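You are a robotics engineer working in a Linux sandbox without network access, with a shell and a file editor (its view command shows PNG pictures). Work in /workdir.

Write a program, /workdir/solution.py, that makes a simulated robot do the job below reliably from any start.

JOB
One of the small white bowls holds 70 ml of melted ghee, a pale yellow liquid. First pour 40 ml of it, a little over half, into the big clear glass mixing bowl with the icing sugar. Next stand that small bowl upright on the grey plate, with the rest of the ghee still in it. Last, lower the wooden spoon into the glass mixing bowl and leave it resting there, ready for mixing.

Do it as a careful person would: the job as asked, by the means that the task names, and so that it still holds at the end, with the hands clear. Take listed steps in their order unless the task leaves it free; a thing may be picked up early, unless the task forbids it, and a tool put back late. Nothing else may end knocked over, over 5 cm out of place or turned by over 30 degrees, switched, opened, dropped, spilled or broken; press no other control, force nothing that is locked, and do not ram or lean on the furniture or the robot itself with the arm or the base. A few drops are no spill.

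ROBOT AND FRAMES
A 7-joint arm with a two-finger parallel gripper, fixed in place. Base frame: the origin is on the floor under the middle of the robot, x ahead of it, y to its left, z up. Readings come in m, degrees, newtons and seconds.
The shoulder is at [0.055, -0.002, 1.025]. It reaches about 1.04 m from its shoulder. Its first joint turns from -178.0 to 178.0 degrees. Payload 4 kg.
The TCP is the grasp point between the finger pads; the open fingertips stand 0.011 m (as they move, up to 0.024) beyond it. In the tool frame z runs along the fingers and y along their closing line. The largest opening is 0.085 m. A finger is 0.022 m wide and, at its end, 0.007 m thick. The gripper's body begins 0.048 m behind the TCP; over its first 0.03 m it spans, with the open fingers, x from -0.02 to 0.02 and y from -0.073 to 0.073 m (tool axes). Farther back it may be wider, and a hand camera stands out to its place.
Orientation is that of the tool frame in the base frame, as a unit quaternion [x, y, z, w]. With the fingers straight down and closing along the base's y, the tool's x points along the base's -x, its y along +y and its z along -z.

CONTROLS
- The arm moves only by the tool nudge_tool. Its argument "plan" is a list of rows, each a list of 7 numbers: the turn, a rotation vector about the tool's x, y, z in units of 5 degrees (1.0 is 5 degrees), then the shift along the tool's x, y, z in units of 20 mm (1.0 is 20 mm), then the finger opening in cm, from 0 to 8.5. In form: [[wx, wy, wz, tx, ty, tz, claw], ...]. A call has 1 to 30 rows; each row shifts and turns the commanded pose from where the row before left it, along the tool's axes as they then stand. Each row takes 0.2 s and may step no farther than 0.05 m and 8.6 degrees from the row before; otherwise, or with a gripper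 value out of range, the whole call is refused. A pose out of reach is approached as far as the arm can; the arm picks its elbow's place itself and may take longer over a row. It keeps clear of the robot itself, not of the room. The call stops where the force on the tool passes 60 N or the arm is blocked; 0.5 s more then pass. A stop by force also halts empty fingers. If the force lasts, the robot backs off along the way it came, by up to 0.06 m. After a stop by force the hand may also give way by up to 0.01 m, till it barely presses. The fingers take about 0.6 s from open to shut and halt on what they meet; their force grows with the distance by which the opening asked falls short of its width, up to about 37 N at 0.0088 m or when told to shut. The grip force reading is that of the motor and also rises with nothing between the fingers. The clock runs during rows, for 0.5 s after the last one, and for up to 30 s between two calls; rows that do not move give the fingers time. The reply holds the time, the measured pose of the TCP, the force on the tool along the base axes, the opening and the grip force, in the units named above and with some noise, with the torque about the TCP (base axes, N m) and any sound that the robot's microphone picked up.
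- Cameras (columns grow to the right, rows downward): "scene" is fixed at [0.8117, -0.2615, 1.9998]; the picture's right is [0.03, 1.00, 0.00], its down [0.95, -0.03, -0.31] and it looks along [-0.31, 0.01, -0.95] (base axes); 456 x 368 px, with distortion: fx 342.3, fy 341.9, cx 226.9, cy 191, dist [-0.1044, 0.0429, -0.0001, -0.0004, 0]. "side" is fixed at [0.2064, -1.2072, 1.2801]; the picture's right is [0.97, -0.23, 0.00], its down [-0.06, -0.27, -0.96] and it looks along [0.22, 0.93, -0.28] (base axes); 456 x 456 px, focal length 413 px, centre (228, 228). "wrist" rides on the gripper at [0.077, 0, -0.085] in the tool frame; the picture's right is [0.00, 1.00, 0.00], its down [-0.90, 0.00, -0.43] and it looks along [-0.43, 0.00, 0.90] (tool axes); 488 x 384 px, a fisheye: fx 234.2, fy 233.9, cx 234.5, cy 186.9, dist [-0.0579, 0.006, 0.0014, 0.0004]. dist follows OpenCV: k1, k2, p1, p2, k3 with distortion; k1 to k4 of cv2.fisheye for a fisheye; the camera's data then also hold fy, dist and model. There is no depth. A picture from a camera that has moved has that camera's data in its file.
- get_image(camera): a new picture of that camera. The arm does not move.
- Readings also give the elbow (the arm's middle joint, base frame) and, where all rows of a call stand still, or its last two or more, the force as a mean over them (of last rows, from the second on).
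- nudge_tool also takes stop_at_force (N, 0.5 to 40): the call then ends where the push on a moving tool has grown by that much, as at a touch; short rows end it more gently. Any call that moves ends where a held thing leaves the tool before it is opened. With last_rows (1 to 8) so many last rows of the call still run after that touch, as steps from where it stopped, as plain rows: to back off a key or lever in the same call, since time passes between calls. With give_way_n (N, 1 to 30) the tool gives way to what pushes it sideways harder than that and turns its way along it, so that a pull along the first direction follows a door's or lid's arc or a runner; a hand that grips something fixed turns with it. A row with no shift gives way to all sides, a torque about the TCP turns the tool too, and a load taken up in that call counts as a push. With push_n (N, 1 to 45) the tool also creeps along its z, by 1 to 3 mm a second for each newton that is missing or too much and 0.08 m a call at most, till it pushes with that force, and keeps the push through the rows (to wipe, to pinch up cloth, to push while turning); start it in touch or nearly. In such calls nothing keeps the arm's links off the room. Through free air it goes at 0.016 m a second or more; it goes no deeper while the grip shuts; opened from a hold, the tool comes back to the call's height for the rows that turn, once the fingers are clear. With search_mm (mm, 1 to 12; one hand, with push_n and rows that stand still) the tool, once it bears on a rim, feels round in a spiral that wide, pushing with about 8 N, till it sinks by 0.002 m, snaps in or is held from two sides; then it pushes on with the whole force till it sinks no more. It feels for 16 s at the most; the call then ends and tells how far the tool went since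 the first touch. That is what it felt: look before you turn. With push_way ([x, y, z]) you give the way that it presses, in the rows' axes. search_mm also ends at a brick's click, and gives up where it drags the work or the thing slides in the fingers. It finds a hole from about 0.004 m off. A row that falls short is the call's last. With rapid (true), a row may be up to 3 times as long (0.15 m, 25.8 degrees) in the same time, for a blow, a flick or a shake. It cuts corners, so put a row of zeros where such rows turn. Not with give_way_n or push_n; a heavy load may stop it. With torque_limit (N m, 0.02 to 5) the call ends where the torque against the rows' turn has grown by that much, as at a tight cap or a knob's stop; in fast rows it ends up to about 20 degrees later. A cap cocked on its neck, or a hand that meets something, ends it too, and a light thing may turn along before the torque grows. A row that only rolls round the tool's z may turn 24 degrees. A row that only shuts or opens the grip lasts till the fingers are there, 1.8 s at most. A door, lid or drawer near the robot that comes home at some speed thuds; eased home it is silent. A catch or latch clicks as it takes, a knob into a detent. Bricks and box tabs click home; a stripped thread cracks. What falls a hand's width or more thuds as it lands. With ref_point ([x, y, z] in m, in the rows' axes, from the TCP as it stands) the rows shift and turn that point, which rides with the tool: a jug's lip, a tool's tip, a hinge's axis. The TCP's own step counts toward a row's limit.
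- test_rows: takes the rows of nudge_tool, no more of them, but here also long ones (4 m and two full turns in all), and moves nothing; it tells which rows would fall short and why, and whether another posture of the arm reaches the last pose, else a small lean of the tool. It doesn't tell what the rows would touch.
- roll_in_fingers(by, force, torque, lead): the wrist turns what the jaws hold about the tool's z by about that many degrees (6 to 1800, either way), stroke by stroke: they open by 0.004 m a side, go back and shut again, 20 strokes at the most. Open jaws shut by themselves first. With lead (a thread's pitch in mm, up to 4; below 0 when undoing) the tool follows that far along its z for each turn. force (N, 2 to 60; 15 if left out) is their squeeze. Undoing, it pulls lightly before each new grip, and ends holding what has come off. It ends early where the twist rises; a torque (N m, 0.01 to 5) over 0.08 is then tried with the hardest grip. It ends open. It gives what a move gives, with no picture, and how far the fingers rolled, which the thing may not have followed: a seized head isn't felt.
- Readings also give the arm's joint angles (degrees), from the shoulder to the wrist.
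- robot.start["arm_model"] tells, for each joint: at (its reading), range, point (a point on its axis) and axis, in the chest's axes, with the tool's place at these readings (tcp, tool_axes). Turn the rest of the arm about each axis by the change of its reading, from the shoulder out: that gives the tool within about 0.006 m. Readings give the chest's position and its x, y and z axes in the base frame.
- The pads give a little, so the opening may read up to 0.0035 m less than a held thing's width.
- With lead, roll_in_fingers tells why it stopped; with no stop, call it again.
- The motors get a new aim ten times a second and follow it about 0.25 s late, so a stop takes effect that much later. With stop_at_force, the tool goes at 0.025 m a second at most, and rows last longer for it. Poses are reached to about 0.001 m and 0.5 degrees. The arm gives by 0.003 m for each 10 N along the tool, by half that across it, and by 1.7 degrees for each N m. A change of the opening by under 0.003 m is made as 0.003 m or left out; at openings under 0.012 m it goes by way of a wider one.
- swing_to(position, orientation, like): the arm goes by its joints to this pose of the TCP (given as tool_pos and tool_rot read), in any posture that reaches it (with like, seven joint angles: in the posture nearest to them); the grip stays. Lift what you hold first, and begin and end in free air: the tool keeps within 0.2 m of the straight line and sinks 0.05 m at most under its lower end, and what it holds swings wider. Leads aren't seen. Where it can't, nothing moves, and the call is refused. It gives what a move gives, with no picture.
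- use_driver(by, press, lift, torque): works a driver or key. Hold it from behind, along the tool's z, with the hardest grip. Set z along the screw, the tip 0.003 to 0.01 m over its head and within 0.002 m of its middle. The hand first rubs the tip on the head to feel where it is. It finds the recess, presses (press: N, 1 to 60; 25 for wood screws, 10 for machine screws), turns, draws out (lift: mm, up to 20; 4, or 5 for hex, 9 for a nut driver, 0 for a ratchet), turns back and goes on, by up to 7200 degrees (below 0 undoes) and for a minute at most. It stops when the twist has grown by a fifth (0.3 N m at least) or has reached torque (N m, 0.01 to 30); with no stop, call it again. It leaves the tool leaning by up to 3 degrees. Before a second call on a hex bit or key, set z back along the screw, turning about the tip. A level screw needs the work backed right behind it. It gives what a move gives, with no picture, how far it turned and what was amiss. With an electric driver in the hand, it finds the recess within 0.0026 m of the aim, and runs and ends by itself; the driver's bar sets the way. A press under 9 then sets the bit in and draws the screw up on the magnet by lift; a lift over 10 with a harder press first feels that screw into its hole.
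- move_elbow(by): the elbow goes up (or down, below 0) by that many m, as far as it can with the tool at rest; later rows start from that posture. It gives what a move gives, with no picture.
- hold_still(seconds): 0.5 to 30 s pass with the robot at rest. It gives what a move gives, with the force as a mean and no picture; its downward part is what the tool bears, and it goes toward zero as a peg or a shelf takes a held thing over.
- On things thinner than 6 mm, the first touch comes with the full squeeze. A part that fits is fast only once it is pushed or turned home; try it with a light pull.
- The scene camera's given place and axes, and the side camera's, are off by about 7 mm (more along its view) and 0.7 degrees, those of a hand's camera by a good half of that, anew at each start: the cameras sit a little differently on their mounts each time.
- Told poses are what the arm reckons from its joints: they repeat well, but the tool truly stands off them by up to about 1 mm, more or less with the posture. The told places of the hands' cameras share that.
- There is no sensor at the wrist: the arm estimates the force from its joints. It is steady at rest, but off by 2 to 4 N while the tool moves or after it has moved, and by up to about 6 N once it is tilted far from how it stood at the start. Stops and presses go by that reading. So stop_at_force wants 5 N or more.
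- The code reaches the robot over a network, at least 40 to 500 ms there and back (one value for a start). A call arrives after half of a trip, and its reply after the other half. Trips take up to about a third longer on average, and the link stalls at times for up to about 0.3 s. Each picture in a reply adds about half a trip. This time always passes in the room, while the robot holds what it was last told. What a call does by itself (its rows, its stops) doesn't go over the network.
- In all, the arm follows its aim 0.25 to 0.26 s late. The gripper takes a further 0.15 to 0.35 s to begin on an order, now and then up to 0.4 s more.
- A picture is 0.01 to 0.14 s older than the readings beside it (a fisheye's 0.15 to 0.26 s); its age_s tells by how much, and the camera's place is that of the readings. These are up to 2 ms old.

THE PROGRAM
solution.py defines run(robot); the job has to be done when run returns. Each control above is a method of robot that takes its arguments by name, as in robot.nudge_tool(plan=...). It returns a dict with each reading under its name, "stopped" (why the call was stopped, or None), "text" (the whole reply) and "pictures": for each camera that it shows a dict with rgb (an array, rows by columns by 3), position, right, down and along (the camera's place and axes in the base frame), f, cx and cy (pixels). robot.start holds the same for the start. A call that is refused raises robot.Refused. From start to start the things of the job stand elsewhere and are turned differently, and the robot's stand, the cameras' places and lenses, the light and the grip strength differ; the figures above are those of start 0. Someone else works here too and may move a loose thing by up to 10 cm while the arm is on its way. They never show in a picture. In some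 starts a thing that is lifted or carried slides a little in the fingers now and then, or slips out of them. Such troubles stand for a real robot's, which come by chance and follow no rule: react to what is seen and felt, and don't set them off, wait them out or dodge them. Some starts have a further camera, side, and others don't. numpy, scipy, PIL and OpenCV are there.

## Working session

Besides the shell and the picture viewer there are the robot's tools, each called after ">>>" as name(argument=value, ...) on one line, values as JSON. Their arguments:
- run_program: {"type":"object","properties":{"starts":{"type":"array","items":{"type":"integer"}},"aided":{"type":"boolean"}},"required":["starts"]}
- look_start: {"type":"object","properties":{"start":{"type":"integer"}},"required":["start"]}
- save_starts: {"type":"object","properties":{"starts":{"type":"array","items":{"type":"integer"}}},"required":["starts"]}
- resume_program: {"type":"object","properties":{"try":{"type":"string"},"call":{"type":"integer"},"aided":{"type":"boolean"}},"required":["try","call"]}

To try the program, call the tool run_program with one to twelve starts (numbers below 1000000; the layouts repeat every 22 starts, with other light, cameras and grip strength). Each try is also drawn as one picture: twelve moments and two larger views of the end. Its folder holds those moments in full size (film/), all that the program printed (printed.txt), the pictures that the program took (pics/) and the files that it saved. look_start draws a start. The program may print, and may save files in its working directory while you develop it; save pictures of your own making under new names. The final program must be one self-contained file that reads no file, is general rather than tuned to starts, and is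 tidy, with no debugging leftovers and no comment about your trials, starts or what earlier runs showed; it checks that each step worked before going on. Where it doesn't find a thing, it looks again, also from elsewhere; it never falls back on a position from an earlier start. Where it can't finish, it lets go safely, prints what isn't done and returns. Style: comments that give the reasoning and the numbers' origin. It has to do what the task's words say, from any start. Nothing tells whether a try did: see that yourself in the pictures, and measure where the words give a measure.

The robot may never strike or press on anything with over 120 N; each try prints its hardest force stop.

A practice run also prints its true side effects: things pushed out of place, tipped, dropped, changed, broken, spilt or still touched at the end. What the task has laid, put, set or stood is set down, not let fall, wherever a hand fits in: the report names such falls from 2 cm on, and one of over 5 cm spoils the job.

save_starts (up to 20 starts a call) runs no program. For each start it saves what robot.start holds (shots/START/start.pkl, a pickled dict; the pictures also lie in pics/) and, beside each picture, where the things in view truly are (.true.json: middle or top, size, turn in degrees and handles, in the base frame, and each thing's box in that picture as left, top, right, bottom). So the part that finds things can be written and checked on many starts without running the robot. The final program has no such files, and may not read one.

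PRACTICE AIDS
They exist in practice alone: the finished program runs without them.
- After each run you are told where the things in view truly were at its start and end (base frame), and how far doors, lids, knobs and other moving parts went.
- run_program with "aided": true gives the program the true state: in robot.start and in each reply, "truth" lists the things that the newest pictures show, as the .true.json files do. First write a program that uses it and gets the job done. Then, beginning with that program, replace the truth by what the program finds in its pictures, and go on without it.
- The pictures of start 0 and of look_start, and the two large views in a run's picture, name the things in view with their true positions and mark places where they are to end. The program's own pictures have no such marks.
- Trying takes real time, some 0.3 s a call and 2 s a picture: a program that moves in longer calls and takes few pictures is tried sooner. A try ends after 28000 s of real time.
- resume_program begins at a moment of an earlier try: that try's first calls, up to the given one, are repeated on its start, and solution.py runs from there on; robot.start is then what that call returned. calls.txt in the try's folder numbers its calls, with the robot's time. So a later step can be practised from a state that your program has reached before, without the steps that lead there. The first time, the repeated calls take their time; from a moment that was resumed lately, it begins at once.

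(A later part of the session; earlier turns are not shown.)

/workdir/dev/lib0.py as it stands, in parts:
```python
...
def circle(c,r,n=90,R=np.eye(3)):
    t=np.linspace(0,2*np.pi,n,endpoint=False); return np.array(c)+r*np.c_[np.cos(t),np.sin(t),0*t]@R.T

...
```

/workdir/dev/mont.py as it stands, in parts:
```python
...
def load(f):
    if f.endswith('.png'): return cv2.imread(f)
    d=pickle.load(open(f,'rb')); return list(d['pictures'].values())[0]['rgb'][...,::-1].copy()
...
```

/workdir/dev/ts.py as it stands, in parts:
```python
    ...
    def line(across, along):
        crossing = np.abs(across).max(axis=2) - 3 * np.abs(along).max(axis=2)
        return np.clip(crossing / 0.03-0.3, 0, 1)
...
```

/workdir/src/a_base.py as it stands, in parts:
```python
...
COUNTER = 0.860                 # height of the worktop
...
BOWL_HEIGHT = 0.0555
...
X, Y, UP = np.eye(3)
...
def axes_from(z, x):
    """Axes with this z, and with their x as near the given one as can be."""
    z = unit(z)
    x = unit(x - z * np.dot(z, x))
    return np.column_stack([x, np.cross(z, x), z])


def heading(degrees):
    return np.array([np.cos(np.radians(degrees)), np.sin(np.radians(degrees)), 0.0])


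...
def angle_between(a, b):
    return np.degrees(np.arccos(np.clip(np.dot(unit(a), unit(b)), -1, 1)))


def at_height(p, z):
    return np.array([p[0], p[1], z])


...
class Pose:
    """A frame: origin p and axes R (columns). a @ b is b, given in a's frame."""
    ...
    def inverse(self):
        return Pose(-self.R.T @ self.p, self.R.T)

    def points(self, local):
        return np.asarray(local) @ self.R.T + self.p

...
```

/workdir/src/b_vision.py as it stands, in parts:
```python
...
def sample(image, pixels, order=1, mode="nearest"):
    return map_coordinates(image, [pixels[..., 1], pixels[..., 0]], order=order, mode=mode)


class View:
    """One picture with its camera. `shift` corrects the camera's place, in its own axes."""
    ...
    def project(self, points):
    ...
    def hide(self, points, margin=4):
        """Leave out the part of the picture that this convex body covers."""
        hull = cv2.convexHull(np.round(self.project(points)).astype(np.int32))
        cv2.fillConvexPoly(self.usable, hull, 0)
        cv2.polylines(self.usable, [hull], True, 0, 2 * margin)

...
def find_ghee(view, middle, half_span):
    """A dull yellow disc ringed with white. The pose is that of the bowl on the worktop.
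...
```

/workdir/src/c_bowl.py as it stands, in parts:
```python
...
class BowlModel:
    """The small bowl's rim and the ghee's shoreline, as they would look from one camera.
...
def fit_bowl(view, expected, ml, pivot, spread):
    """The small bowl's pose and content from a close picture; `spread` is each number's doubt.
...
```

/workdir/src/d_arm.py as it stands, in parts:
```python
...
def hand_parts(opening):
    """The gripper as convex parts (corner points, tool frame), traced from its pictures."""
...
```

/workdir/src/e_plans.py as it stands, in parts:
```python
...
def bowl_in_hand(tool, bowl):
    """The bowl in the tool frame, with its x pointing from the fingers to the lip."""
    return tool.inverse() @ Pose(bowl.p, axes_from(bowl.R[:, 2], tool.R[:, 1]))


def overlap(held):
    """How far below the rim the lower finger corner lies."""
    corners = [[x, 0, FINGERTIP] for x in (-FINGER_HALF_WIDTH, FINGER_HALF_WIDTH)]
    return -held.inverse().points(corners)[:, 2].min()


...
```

View /workdir/view/a.png

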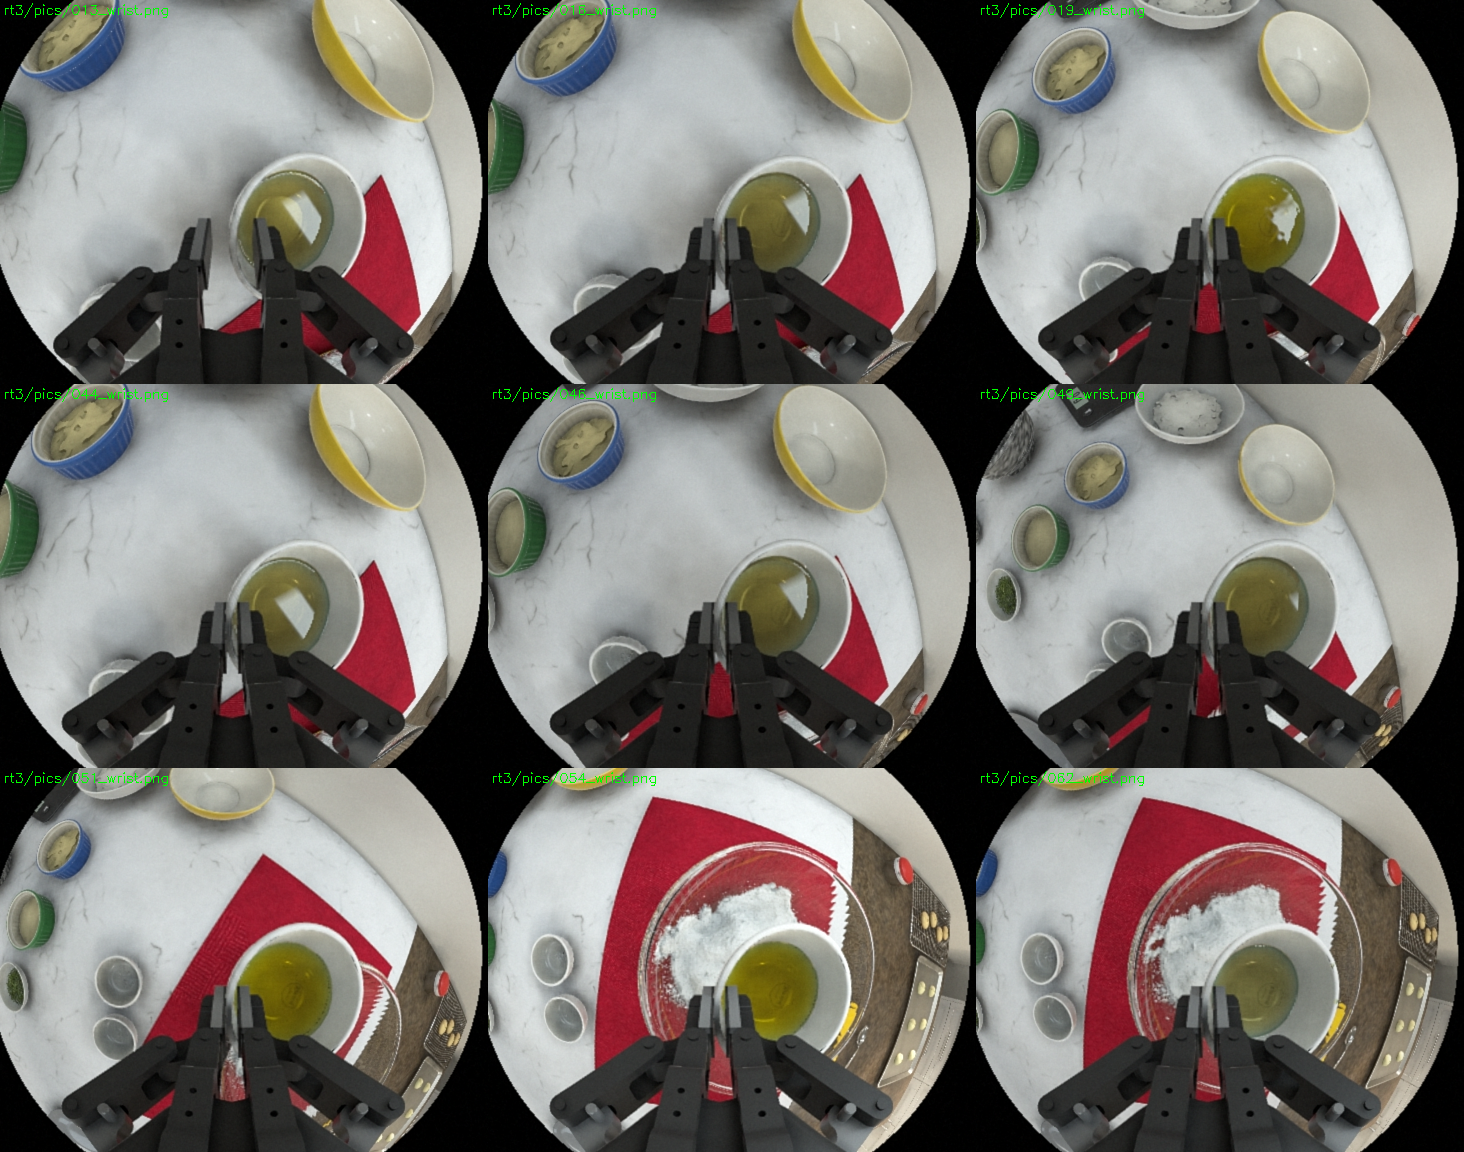

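```bash
cd /workdir && cat > dev/hl.py <<'E'
import sys,pickle,json,glob,time,re
exec(''.join(open(f'/workdir/src/{n}.py').read() for n in ('a_base','b_vision','c_bowl','d_arm','e_plans')))
np.set_printoptions(suppress=True,linewidth=200,precision=1)
_s=pickle.load(open('/workdir/shots/3/start.pkl','rb'))
def _mount(s):
    t=Pose(s['tool_pos'],Rotation.from_quat(s['tool_rot']).as_matrix()); v=View(s['pictures']['wrist'])
    return t.inverse()@Pose(v.place,v.R)
MOUNT=_mount(_s)
def loadpic(f,shift=(0,0,0),width=0.0065):
    d=json.load(open(f[:-3]+'json')); d['rgb']=cv2.imread(f)[...,::-1]
    v0=View(d); tool=Pose(v0.place,v0.R)@MOUNT.inverse()
    v=View(d,np.array(shift)/1000)
    for part in hand_parts(width): v.hide(tool.points(part))
    return v,tool
def crop(v,c,S=3.0,n=480,dim=True):
    x0,y0=int(c[0])-n/S/2,int(c[1])-n/S/2
    im=v.rgb.astype(np.uint8).copy()
    if dim: im[v.usable==0]=im[v.usable==0]//2+np.array([0,0,60],np.uint8)
    im=cv2.warpAffine(im,np.float32([[S,0,-x0*S],[0,S,-y0*S]]),(n,n),flags=cv2.INTER_CUBIC)
    return im,lambda q:tuple(int(a) for a in np.round((q-[x0,y0])*S))
def save(ims,cols=3):
    ims=list(ims)
    while len(ims)%cols: ims.append(np.zeros_like(ims[0]))
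    cv2.imwrite('/workdir/view/a.png',np.vstack([np.hstack(ims[i:i+cols]) for i in range(0,len(ims),cols)])[...,::-1])
E
cat > dev/th.py <<'E'
exec(open('/workdir/dev/hl.py').read())
print(MOUNT.p*1000)
run='runs/010_start3/pics/'; shift=(2.34,-2.41,-1.2)
ims=[]
v,tool=loadpic(run+'040_wrist.png',shift,0.024)
g=find_ghee(v,tool.p,0.1)[0]; g=Pose(at_height(g.p,COUNTER+BOWL_HEIGHT))
fit=fit_bowl(v,g,70,g,[0.006, 0.006, 0.003, 0.1, 0.1, 0.1, 0.004]); print(fit.pose.p*1000,fit.ml)
held=bowl_in_hand(tool,Pose(at_height(fit.pose.p,0.9155))); print(held.p*1000,overlap(held)*1000)
for n,ml in ((44,70),(46,70),(49,70),(51,70),(54,70),(62,37),(64,37),(68,37),(77,37)):
    v,tool=loadpic(run+'%03d_wrist.png'%n,shift)
    r=fit_bowl(v,tool@held,ml,tool,[0.005, 0.001, 0.005, 0.7, 5.0, 0.7, 0.004])
    h=bowl_in_hand(tool,r.pose); print(n,h.p*1000,'%.1f ml %.1f'%(overlap(h)*1000,r.ml), np.degrees(Rotation.from_matrix(h.R@held.R.T).as_rotvec()))
    im,px=crop(v,v.project(r.pose.p))
    for pose,col in ((r.pose,(0,255,0)),(tool@held,(255,0,255))):
        m=BowlModel(v,pose,r.ml,tool); z=np.zeros((1,7))
        for pts in (m.rim,m.shore):
            for q in v.project(pts(z)[0]): cv2.circle(im,px(q),1,col,-1)
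    cv2.putText(im,str(n),(3,14),0,0.5,(0,255,0),1); ims.append(im)
save(ims)
E
python3 dev/th.py
```

```text
[ 76.4   0.7 -84.8]
[777.8 303.6 913.6] 69.07458228470207
[ 0.7 45.8 15.2] 22.40263302511467
44 [-0.2 41.4 14. ] 21.3 ml 66.0 [-1.1  1.2 -0.4]
46 [-1.2 43.3 17.9] 17.3 ml 68.7 [-2.1 -1.2 -0.9]
49 [-1.2 43.4 17.7] 18.1 ml 68.9 [-1.4 -1.5 -0.6]
51 [-0.4 42.3 13.2] 23.7 ml 65.3 [1.1 1.8 0.4]
54 [-1.2 43.6 15.6] 21.4 ml 64.2 [0.8 0.9 0.3]
62 [-1.4 43.5 17.2] 18.7 ml 38.5 [-0.7  0.6 -0.3]
64 [-0.4 41.2 14.1] 21.0 ml 31.9 [-1.1  2.4 -0.4]
68 [-0.7 42.2 15.3] 20.2 ml 36.7 [-0.9  0.9 -0.4]
77 [-1.  41.9 17.1] 16.9 ml 35.5 [-2.9  1.4 -1.1]
```

View /workdir/view/a.png

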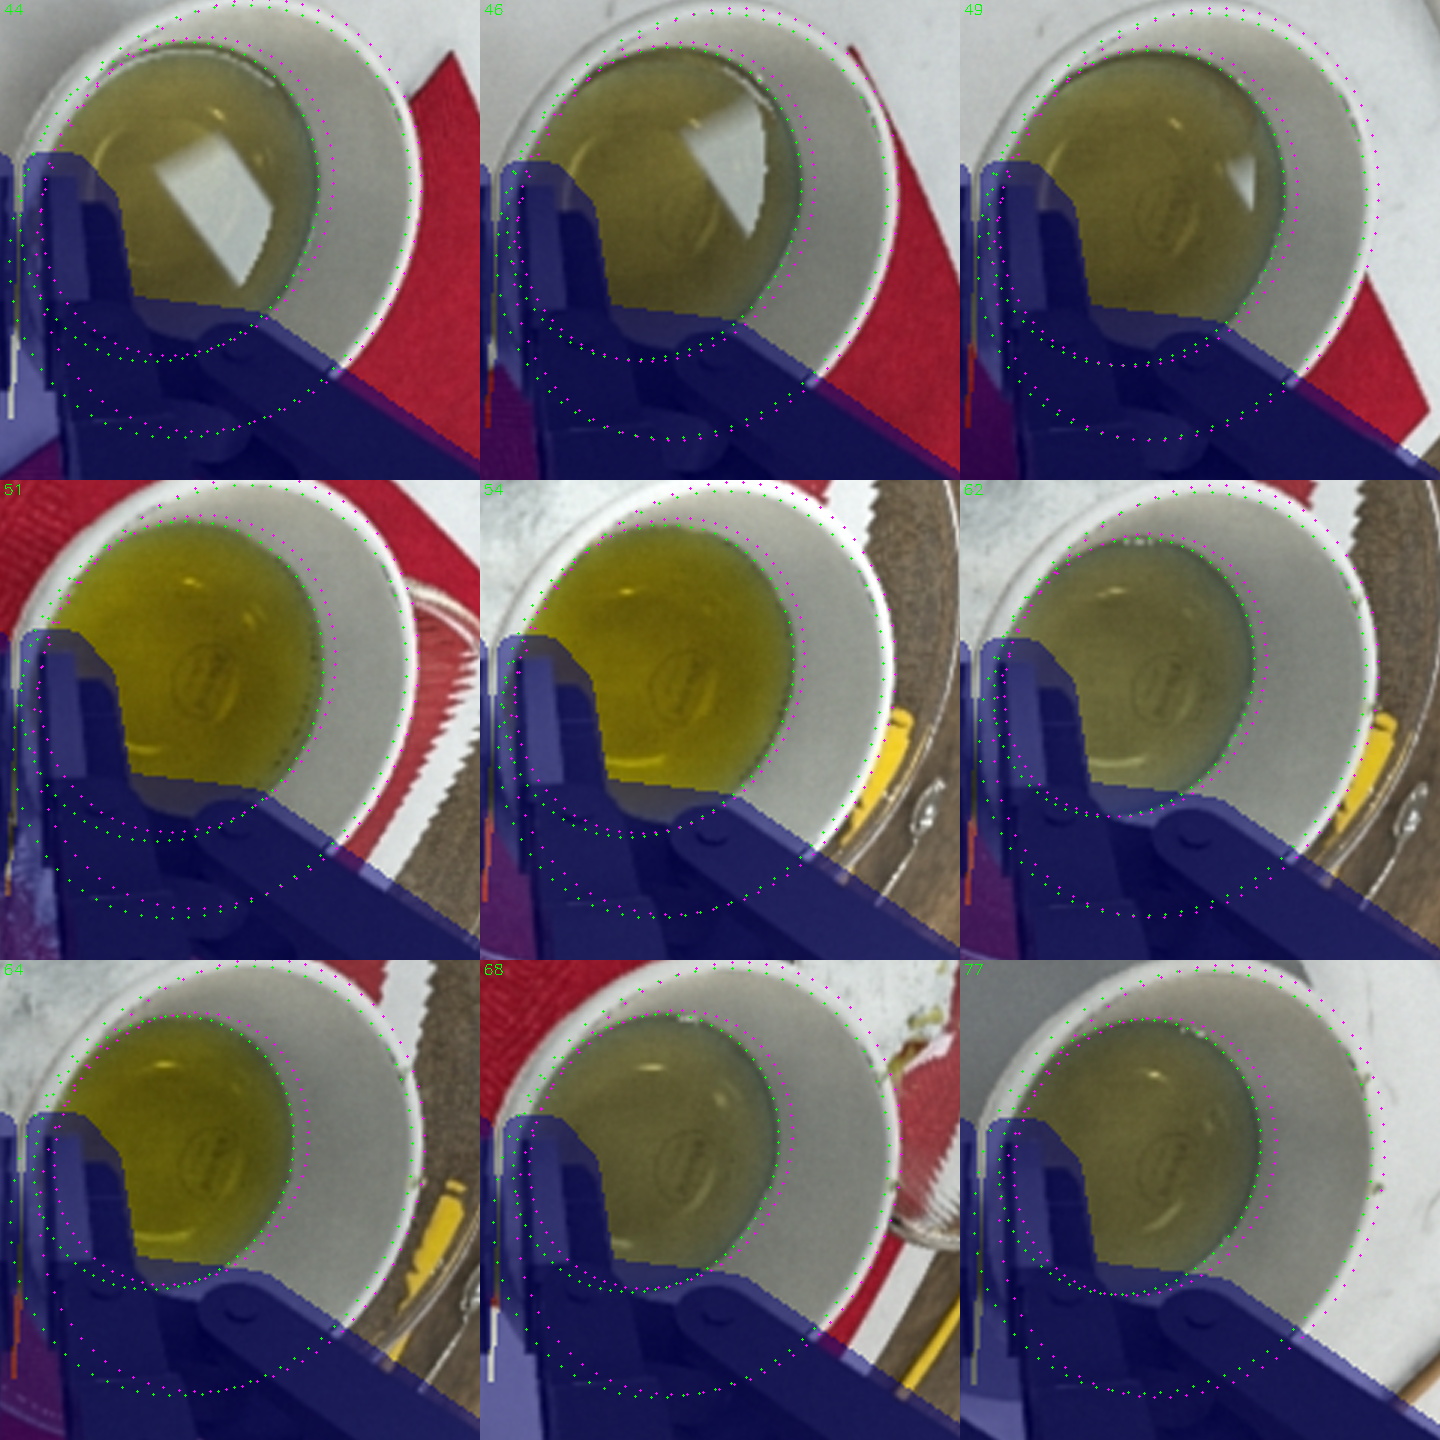

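```bash
cd /workdir && ls runs/007_start11 runs/008_start1 runs/008_start9; cat dev/lib0.py | head -80; cat dev/e4.py; python3 - <<'E'
import pickle
d=pickle.load(open('/workdir/runs/008_start1/post1.pkl','rb'))
print(d.keys()); t=d['truth']; print([x for x in t if 'small bowl'==x['name']])
E
```

```text
runs/007_start11:
c0_0.pkl
c0_1.pkl
calls.txt
film
film.png
g0_open.pkl
g1_open.pkl
g2_open.pkl
g3_open.pkl
g4_open.pkl
h0.pkl
pics
post1.pkl
post2.pkl
post3.pkl
post4.pkl
pre1.pkl
pre2.pkl
pre3.pkl
pre4.pkl
printed.txt
solution.py
t1.pkl
t2.pkl
t3.pkl
t4.pkl
v0.pkl
w0_0.pkl
w0_1.pkl
w1_0.pkl
w1_1.pkl
w2_0.pkl
w2_1.pkl
w3_0.pkl
w3_1.pkl
w4_0.pkl
w4_1.pkl

runs/008_start1:
calls.txt
film
film.png
held.pkl
log.txt
low0.pkl
low1.pkl
low2.pkl
open.pkl
pics
printed.txt
solution.py
v0.pkl
v1.pkl

runs/008_start9:
calls.txt
film
film.png
held.pkl
log.txt
low0.pkl
low1.pkl
low2.pkl
open.pkl
pics
printed.txt
solution.py
v0.pkl
v1.pkl
import numpy as np, cv2, pickle, time
from scipy.spatial.transform import Rotation as Rot

def unit(v):
    v=np.asarray(v,float); return v/np.linalg.norm(v)
def rot(axis,deg):
    return Rot.from_rotvec(unit(axis)*np.radians(deg)).as_matrix()
def frame(z,xhint):
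    z=unit(z); x=unit(np.asarray(xhint,float)-z*np.dot(z,xhint)); return np.column_stack([x,np.cross(z,x),z])

class Arm:
    def __init__(s,robot):
        s.r=robot; s.take(robot.start); s.claw=8.5; s.n=0
    def take(s,rep):
        s.rep=rep; s.p=np.array(rep['tool_pos'],float); s.R=Rot.from_quat(rep['tool_rot']).as_matrix(); s.q=np.array(rep['joint angles']); return rep
    def rows(s,poses,step=0.04,turn=7.0):
        p,R=s.p,s.R; out=[]
        for p1,R1 in poses:
            rv=Rot.from_matrix(R.T@R1).as_rotvec()
            n=max(1,int(np.ceil(max(np.linalg.norm(p1-p)/step,np.degrees(np.linalg.norm(rv))/turn))))
            d=(p1-p)/n
            for i in range(n):
                out.append([*(np.degrees(rv/n)/5),*(R.T@d/0.02),s.claw])
                R=R@Rot.from_rotvec(rv/n).as_matrix()
            p=p1
        return [[float(v) for v in r] for r in out]
    def go(s,p,R=None,step=0.04,turn=7.0,**kw):
        R=s.R if R is None else R
        rows=s.rows([(np.array(p,float),R)],step,turn)
        for i in range(0,len(rows),30):
            rep=s.take(s.r.nudge_tool(plan=rows[i:i+30],**kw))
            if rep['stopped']: print('STOP',rep['stopped']); break
        print('go',np.round(p,3),'err mm',np.round((s.p-p)*1000,1),'deg',round(np.degrees(Rot.from_matrix(s.R.T@R).magnitude()),2),'q',s.q,'F',rep['ft_force'],'t',rep['time_s'],list(rep.get('pictures',{})))
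        return rep
    def grip(s,w,n=5):
        s.claw=w
        rep=s.take(s.r.nudge_tool(plan=[[0,0,0,0,0,0,w]]*n)); print('grip',rep['width'],rep['grasp_force']); return rep
    def snap(s,name,cam='wrist'):
        rep=s.r.get_image(camera=cam)
        d={k:v for k,v in rep.items()}
        d['p']=s.p; d['R']=s.R
        pickle.dump(d,open(f'{name}.pkl','wb'))
        return rep
def truth(rep):
    t=rep['truth']
    if isinstance(t,dict):
        t=t.get('things',t)
    return {x['name']:x for x in t}
CAM_P=np.array([0.077,0,-0.085]); CAM_Z=unit([-0.43,0,0.903])
def look_pose(target,direction,dist,xhint):
    Rc=frame(direction,xhint)
    R=Rc@frame(CAM_Z,[1,0,0]).T
    return np.array(target)-unit(direction)*dist-R@CAM_P,R

class Kin:
    def __init__(s,start):
        m=start['arm_model']; s.at=np.array(m['at']); s.lim=np.array(m['range'])
        C=np.array(start['chest axes']).T; o=np.array(start['chest position'])
        s.pts=np.array(m['point'])@C.T+o; s.ax=np.array([unit(C@a) for a in m['axis']])
        s.tcp=C@m['tcp']+o; s.R0=Rot.from_matrix(C@np.array(m['tool_axes']).T).as_matrix()
    def fk(s,q):
        R=np.eye(3); t=np.zeros(3); P=[];A=[]
        for i in range(7):
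            P.append(R@s.pts[i]+t); A.append(R@s.ax[i])
            Ri=cv2.Rodrigues(s.ax[i]*np.radians(q[i]-s.at[i]))[0]
            t=t+R@(s.pts[i]-Ri@s.pts[i]); R=R@Ri
        return R@s.tcp+t,R@s.R0,np.array(P),np.array(A)
    def ik(s,p,R,q0=None):
        if q0 is None:
            q0=np.array([np.degrees(np.arctan2(p[1],p[0]-0.06)),30,0,70,0,60,0.])
        q=np.array(q0,float)
        for it in range(80):
            pp,RR,P,A=s.fk(q)
            e=np.r_[p-pp,0.3*Rot.from_matrix(R@RR.T).as_rotvec()]
            J=np.vstack([np.cross(A,pp-P).T,0.3*A.T])
            Ji=J.T@np.linalg.inv(J@J.T+1e-4*np.eye(6))
            n=np.zeros(7); n[2]=-np.radians(q[2])*0.3
            dq=np.degrees(Ji@e+(np.eye(7)-Ji@J)@n*(it<60))
            dq*=min(1,15/max(np.abs(dq).max(),1e-9))
            q=np.clip(q+dq,s.lim[:,0]+3,s.lim[:,1]-3)
def run(robot):
    a=Arm(robot); k=Kin(robot.start)
    T=truth(robot.start)
    def rimof(T):
        t=T['small bowl']; return np.array([*t['centre'][:2],t['foot_top_z'][1]])
    b=rimof(T); m=np.array(T['mixing bowl']['centre'])
    u=radial(b)
    p,R=look_pose(b,u*0.34-Z*0.94,0.3,u)
    swing(a,k,p,R); T=truth(a.snap('v0')); b=rimof(T)
    sc=np.array(T['kitchen scale']['centre']); print(T['kitchen scale'])
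    spot=np.array([sc[0]-0.012,sc[1]-0.01,0.878+0.056])
    def views(b,tag):
        u=radial(b)
        for i,(tilt,dist) in enumerate([(28,0.22),(20,0.16)]):
            p,R=look_pose(b,u*np.sin(np.radians(tilt))-Z*np.cos(np.radians(tilt)),dist,u); a.go(p,R); T=truth(a.snap(f'{tag}_{i}'))
        print(tag,T['small bowl']); return rimof(T)
    def pick(b,tag):
        p,R,er=pinch(b); a.claw=3.2
        a.go(p+Z*0.035,R); a.go(p,R,step=0.01); a.snap(tag+'_open'); a.grip(0,1)
        B=frame(Z,-er); H=(a.R.T@B,a.R.T@(b-a.p),er)
        a.go(a.p+Z*(1.055-b[2]),step=0.012); return H
    def put(H):
        p,R,er=pinch(spot); B=frame(Z,-er); R=B@H[0].T; p=spot-R@H[1]
        a.go(p+Z*0.11,R,step=0.025,turn=4); a.go(p+Z*0.015,R,step=0.015); a.go(p-Z*0.002,R,step=0.005,stop_at_force=5)
        a.grip(3.2,1); a.go(a.p+Z*0.045); a.claw=8.5
    def pose(H,th,h):
        u=radial(m); lipdir=rot(Z,-75-th*0.3)@u
        B=frame(Z,lipdir)@rot([0,1,0],th)
        c=np.array([m[0],m[1],h])-B[:,0]*0.046
        R=B@H[0].T
        return c-R@H[1],R
    b=views(b,'c0'); H=pick(b,'g0'); a.snap('h0'); put(H); b=views(spot,'w0')
    for i,th in enumerate((42,48,54,95),1):
        H=pick(b,f'g{i}')
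        a.go(*pose(H,0,1.05),step=0.025,turn=4); m=np.array(truth(a.snap(f'pre{i}'))['mixing bowl']['centre'])
        a.go(*pose(H,th-10,1.01),step=0.015,turn=4); a.go(*pose(H,th,1.01),turn=1.5); robot.hold_still(seconds=2); print(th,truth(a.snap(f't{i}'))['small bowl'])
        a.go(*pose(H,0,1.05),step=0.015,turn=4); robot.hold_still(seconds=1); a.snap(f'post{i}')
        put(H); b=views(spot,f'w{i}')Traceback (most recent call last):
  File "<stdin>", line 2, in <module>
FileNotFoundError: [Errno 2] No such file or directory: '/workdir/runs/008_start1/post1.pkl'
```

```bash
cd /workdir && python3 - <<'E'
exec(open('/workdir/dev/hl.py').read())
for f in sorted(glob.glob('runs/007_start11/[hp]*.pkl')+glob.glob('runs/008_*/held.pkl')+glob.glob('runs/008_*/low*.pkl')):
    d=pickle.load(open(f,'rb')); t=d['truth']
    t=[x for x in t if 'small bowl'==x['name']][0]
    tool=Pose(d['p'],d['R'])
    print(f[5:], tool.inverse().points(t['centre'])*1000, t.get('tilt'), d['width'], t['size'])
print(t)
E
```

```text
Traceback (most recent call last):
  File "<stdin>", line 6, in <module>
KeyError: 'width'
```

```bash
cd /workdir && python3 - <<'E'
exec(open('/workdir/dev/hl.py').read())
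for f in sorted(glob.glob('runs/007_start11/[hp]*.pkl')+glob.glob('runs/008_*/held.pkl')+glob.glob('runs/008_*/low*.pkl')):
    d=pickle.load(open(f,'rb')); t=d['truth']
    t=[x for x in t if 'small bowl'==x['name']][0]
    tool=Pose(d['p'],d['R'])
    print(f[5:], tool.inverse().points(t['centre'])*1000, t.get('tilt'), t['size'], tool.R[2]*100)
print(t, d.keys())
E
```

```text
007_start11/h0.pkl [-17.4  37.9  39.2] 1 [0.095, 0.093, 0.056] [ 55.8  21.8 -80. ]
007_start11/post1.pkl [-15.6  36.7  46.7] 6 [0.095, 0.093, 0.056] [ 56.2  22.7 -79.5]
007_start11/post2.pkl [-15.4  34.4  53.3] 11 [0.095, 0.093, 0.056] [ 55.7  22.5 -79.9]
007_start11/post3.pkl [-18.7  37.1  45.6] 4 [0.095, 0.093, 0.056] [ 56.4  22.1 -79.5]
007_start11/post4.pkl [-13.3  36.9  49.5] 12 [0.095, 0.093, 0.056] [ 55.5  23.  -80. ]
007_start11/pre1.pkl [-18.1  36.8  43.2] 3 [0.095, 0.093, 0.056] [ 56.   22.  -79.9]
007_start11/pre2.pkl [-15.3  34.8  53.4] 12 [0.095, 0.093, 0.056] [ 56.3  21.7 -79.7]
007_start11/pre3.pkl [-18.   37.3  40.6] 2 [0.095, 0.093, 0.056] [ 56.4  22.9 -79.3]
007_start11/pre4.pkl [-17.3  37.5  41.1] 3 [0.095, 0.093, 0.056] [ 56.   22.8 -79.6]
008_start1/held.pkl [-15.9  37.6  36.4] 1 [0.095, 0.093, 0.056] [ 53.2  23.2 -81.5]
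008_start1/low0.pkl [-17.   37.   36.8] 1 [0.095, 0.093, 0.056] [ 53.2  22.6 -81.6]
008_start1/low1.pkl [-10.1  36.6  40. ] 1 [0.095, 0.093, 0.056] [ 36.7  22.2 -90.3]
008_start1/low2.pkl [-17.4  37.2  38.7] 4 [0.095, 0.093, 0.056] [ 51.9  29.6 -80.2]
008_start11/held.pkl [-15.2  36.9  39.3] 3 [0.095, 0.093, 0.056] [ 52.6  22.8 -81.9]
008_start11/low0.pkl [-14.1  36.9  42.2] 6 [0.095, 0.093, 0.056] [ 53.   22.4 -81.8]
008_start11/low1.pkl [-9.9 37.2 43.6] 3 [0.095, 0.093, 0.056] [ 36.5  22.4 -90.4]
008_start11/low2.pkl [-11.6  35.8  44.4] 10 [0.095, 0.093, 0.056] [ 52.3  28.9 -80.2]
008_start16/held.pkl [-16.4  36.5  38.3] 0 [0.095, 0.093, 0.056] [ 52.8  22.4 -81.9]
008_start16/low0.pkl [-18.2  37.3  46.5] 1 [0.095, 0.093, 0.056] [ 53.1  22.4 -81.7]
008_start16/low1.pkl [-9.7 37.  42.6] 4 [0.095, 0.093, 0.056] [ 37.   22.5 -90.1]
008_start16/low2.pkl [-10.8  37.   46.9] 14 [0.095, 0.093, 0.056] [ 51.9  28.7 -80.5]
008_start2/held.pkl [-14.5  35.4  53.9] 11 [0.095, 0.093, 0.056] [ 53.2  22.5 -81.6]
008_start2/low0.pkl [-25.6  19.1  64.8] 24 [0.095, 0.093, 0.056] [ 53.3  22.4 -81.6]
008_start2/low1.pkl [-7.9 37.3 41.9] 5 [0.095, 0.093, 0.056] [ 36.9  21.7 -90.4]
008_start2/low2.pkl [-17.1  37.   47.4] 6 [0.095, 0.093, 0.056] [ 52.3  29.6 -80. ]
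008_start21/held.pkl [-15.9  36.9  37.5] 1 [0.095, 0.093, 0.056] [ 53.   22.2 -81.8]
008_start21/low0.pkl [-15.6  36.4  38.1] 1 [0.095, 0.093, 0.056] [ 53.4  22.4 -81.6]
008_start21/low1.pkl [-10.  36.  41.] 1 [0.095, 0.093, 0.056] [ 36.6  22.7 -90.3]
008_start21/low2.pkl [-15.1  36.7  37.8] 4 [0.095, 0.093, 0.056] [ 52.1  29.3 -80.2]
008_start9/held.pkl [-18.   37.   37.1] 1 [0.095, 0.093, 0.056] [ 52.7  22.4 -82. ]
008_start9/low0.pkl [-14.9  37.6  41.7] 8 [0.095, 0.093, 0.056] [ 53.1  22.5 -81.7]
008_start9/low1.pkl [-11.1  37.2  39.8] 0 [0.095, 0.093, 0.056] [ 36.5  22.5 -90.3]
008_start9/low2.pkl [-16.   36.7  40.2] 6 [0.095, 0.093, 0.056] [ 52.2  29.5 -80. ]
{'name': 'small bowl', 'centre': [0.808, -0.164, 0.93], 'size': [0.095, 0.093, 0.056], 'yaw': -72.0, 'tilt': 6, 'foot_top_z': [0.895, 0.964]} dict_keys(['stopped', 'text', 'taken', 'truth', 'pictures', 'p', 'R'])
```

```bash
cd /workdir && cat > dev/th2.py <<'E'
exec(open('/workdir/dev/hl.py').read())
rows=[]
for run,shift,ref,ns in (('runs/010_start3/pics/',(2.34,-2.41,-1.2),40,(44,49,51,54,62,68,73,77)),('runs/010_start23/pics/',(0.85,3.0,5.9),13,None)):
    if ns is None: ns=[int(f.split('/')[-1][:3]) for f in sorted(glob.glob(run+'*_wrist.png'))]; print(ns); ns=ns[7:21:2]
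    v,tool=loadpic(run+'%03d_wrist.png'%ref,shift,0.024)
    g=find_ghee(v,tool.p,0.1)[0]; g=Pose(at_height(g.p,COUNTER+BOWL_HEIGHT))
    fit=fit_bowl(v,g,70,g,[0.006, 0.006, 0.003, 0.1, 0.1, 0.1, 0.004]); print(fit.pose.p*1000,fit.ml)
    held=bowl_in_hand(tool,Pose(at_height(fit.pose.p,0.9155))); print(held.p*1000); held.p[1]=0.0432
    for n in ns:
        v,tool=loadpic(run+'%03d_wrist.png'%n,shift)
        b=tool@held
        az=np.arange(-70,200,0.2); r=np.arange(0.036,0.054,0.0002)
        P=b.points(np.array([heading(a) for a in az])[None]*r[:,None,None]-UP*0.001)
        q=v.project(P).astype(np.float32)
        im=cv2.remap(v.rgb,q[...,0],q[...,1],cv2.INTER_CUBIC).clip(0,255).astype(np.uint8)
        for rr in (0.040,0.045,0.050): im[int(round((rr-0.036)/0.0002)),::10]=(255,0,255)
        for a in (0,90,180): im[:8,int((a+70)/0.2)]=(0,255,0)
        cv2.putText(im,str(n),(3,14),0,0.5,(0,255,0),1); rows.append(im)
cv2.imwrite('/workdir/view/a.png',np.vstack(rows)[...,::-1])
E
python3 dev/th2.py
```

```text
[777.8 303.6 913.6] 69.07458228470207
[ 0.7 45.8 15.2]
[0, 3, 5, 8, 10, 13, 16, 19, 21, 24, 32, 34, 43, 45, 49, 51, 54, 56, 63, 64, 69, 73, 79, 85, 90, 99]
[ 797.6 -242.7  913.3] 68.81959937586726
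[ 0.1 46.  15.6]
```

View /workdir/view/a.png

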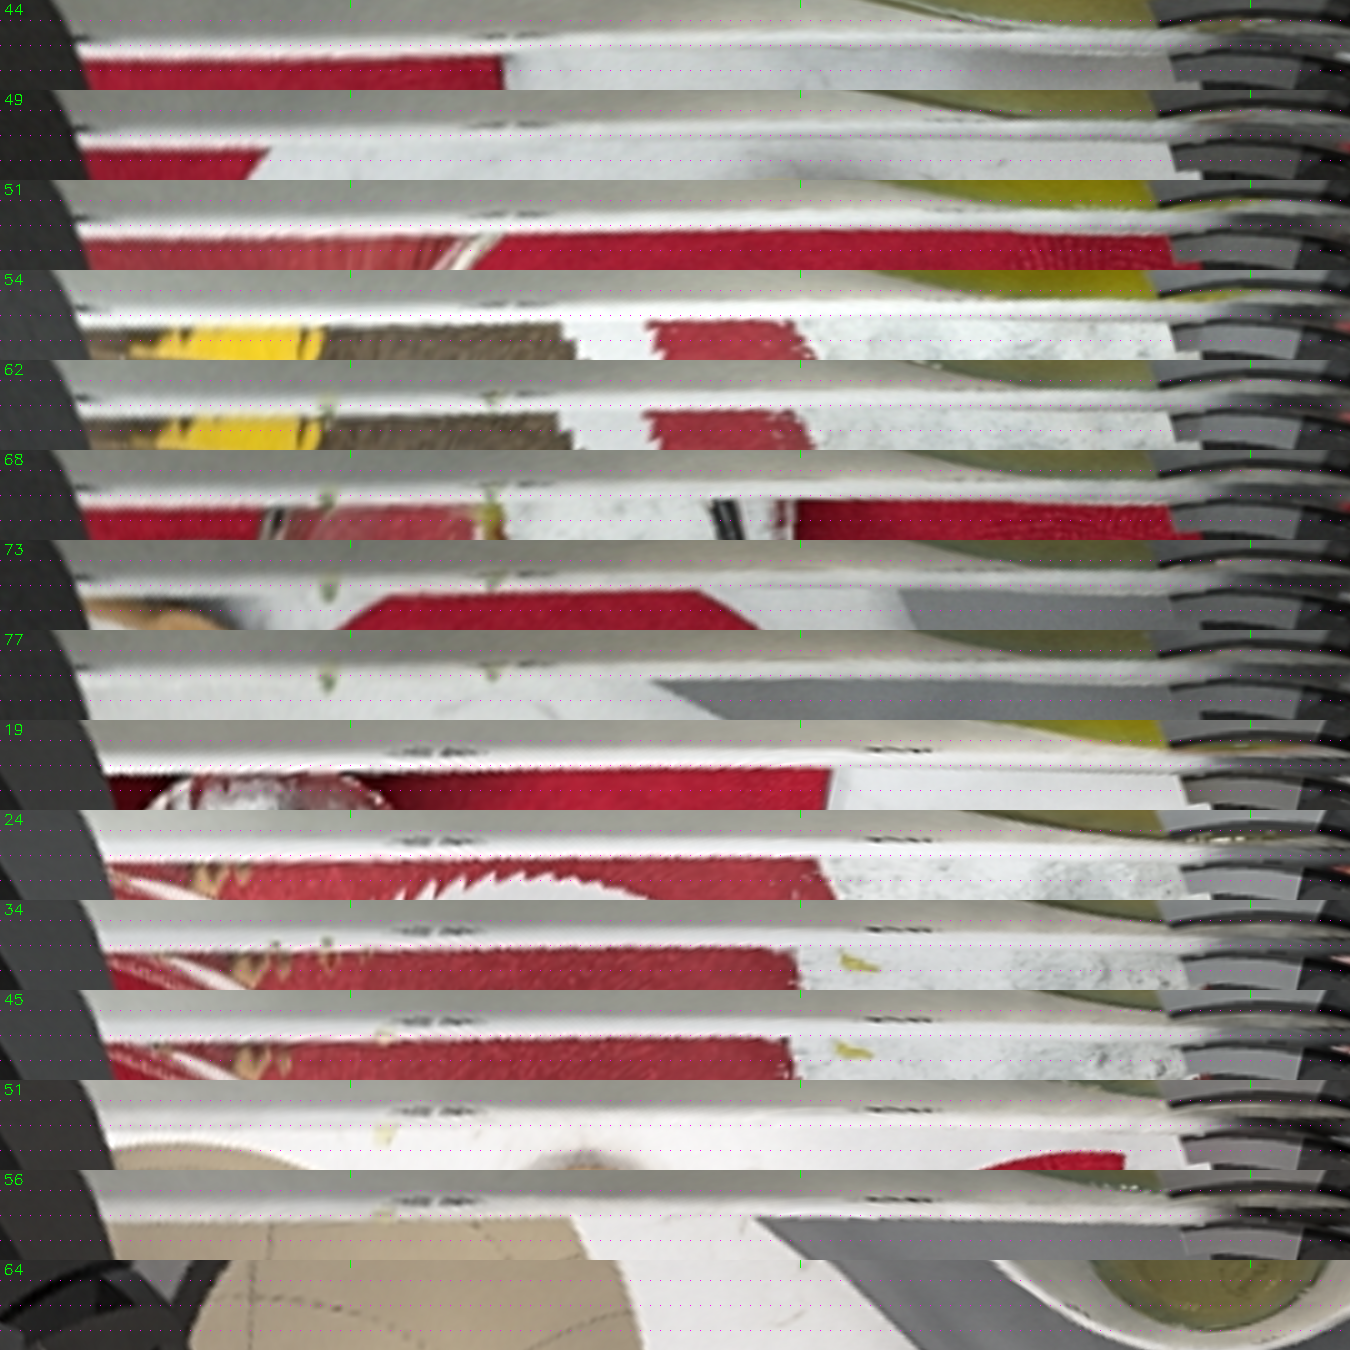

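```bash
cd /workdir && cat > dev/th3.py <<'E'
exec(open('/workdir/dev/hl.py').read())
import matplotlib; matplotlib.use('Agg'); import matplotlib.pyplot as plt
fig,ax=plt.subplots(2,2,figsize=(16,10))
for k,(run,shift,ref,ns) in enumerate((('runs/010_start3/pics/',(2.34,-2.41,-1.2),40,(44,46,49,51,54,62,64,68,70,73,75,77)),('runs/010_start23/pics/',(0.85,3.0,5.9),13,(16,19,21,24,32,34,43,45,49,51,54,56)))):
    v,tool=loadpic(run+'%03d_wrist.png'%ref,shift,0.024)
    g=find_ghee(v,tool.p,0.1)[0]; g=Pose(at_height(g.p,COUNTER+BOWL_HEIGHT))
    fit=fit_bowl(v,g,70,g,[0.006, 0.006, 0.003, 0.1, 0.1, 0.1, 0.004])
    held=bowl_in_hand(tool,Pose(at_height(fit.pose.p,0.9155))); held.p[1]=0.0432
    for n in ns:
        v,tool=loadpic(run+'%03d_wrist.png'%n,shift)
        b=tool@held
        az=np.arange(-50,160,3.); D=np.array([heading(a) for a in az])
        r=np.arange(0.039,0.0465,0.00005)
        P=b.points(D[None]*r[:,None,None]); prof=sample(v.rgb[...,0],v.project(P),order=3)
        s=gaussian_filter1d(prof,6,axis=0,order=1); ax[k,0].plot(az,r[s.argmax(0)]*1000,label=str(n))
        # shoreline
        d=0.0246 if n<(60 if k==0 else 30) else 0.032 if k==0 or n<40 else 0.034
        r=np.arange(0.027,0.042,0.00005); az=np.arange(-60,130,3.); D=np.array([heading(a) for a in az])
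        B=Pose(b.p-b.R[:,2]*d,axes_from(UP,b.R[:,0]))
        prof=sample(v.rgb[...,2],v.project(B.points(D[None]*r[:,None,None])),order=3)
        s=gaussian_filter1d(prof,6,axis=0,order=1); ax[k,1].plot(az,r[s.argmax(0)]*1000,label='%d tilt %.1f'%(n,angle_between(b.R[:,2],UP)))
    ax[k,0].legend(); ax[k,0].grid(); ax[k,1].legend(); ax[k,1].grid()
plt.tight_layout(); plt.savefig('view/a.png',dpi=90)
E
python3 dev/th3.py
```

```text
Traceback (most recent call last):
  File "/workdir/dev/th3.py", line 2, in <module>
    import matplotlib; matplotlib.use('Agg'); import matplotlib.pyplot as plt
    ^^^^^^^^^^^^^^^^^
ModuleNotFoundError: No module named 'matplotlib'
```

```bash
cd /workdir && cat >> dev/hl.py <<'E'
class Plot:
    COL=[(255,0,0),(0,160,0),(0,0,255),(200,120,0),(160,0,200),(0,170,170),(0,0,0),(255,120,160),(120,120,120),(120,80,0),(120,200,0),(0,100,160)]
    def __init__(s,xr,yr,w=720,h=440,xs=30,ys=1):
        s.im=np.full((h,w,3),255,np.uint8); s.xr,s.yr,s.w,s.h,s.n=xr,yr,w,h,0
        for x in np.arange(np.ceil(xr[0]/xs)*xs,xr[1],xs): cv2.line(s.im,s.px(x,yr[0]),s.px(x,yr[1]),(220,)*3); cv2.putText(s.im,'%g'%x,s.px(x,yr[0]),0,.4,(0,0,0))
        for y in np.arange(np.ceil(yr[0]/ys)*ys,yr[1],ys): cv2.line(s.im,s.px(xr[0],y),s.px(xr[1],y),(220,)*3); cv2.putText(s.im,'%g'%y,s.px(xr[0],y),0,.4,(0,0,0))
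    def px(s,x,y): return int((x-s.xr[0])/(s.xr[1]-s.xr[0])*(s.w-1)),int((s.yr[1]-y)/(s.yr[1]-s.yr[0])*(s.h-1))
    def plot(s,x,y,label=''):
        c=s.COL[s.n%12]; s.n+=1
        cv2.polylines(s.im,[np.array([s.px(a,b) for a,b in zip(x,y)])],False,c,1,cv2.LINE_AA); cv2.putText(s.im,label,(s.w-110,13*s.n),0,.4,c)
E
sed -i '/matplotlib/d; s/^fig,ax=.*/ax={(k,j):Plot((-60,160),(41,46) if j==0 else (30,40)) for k in (0,1) for j in (0,1)}/; /legend()/d; s/^plt.tight.*/save([p.im for p in ax.values()],2)/' dev/th3.py; python3 dev/th3.py
```

```text
(no output)
```

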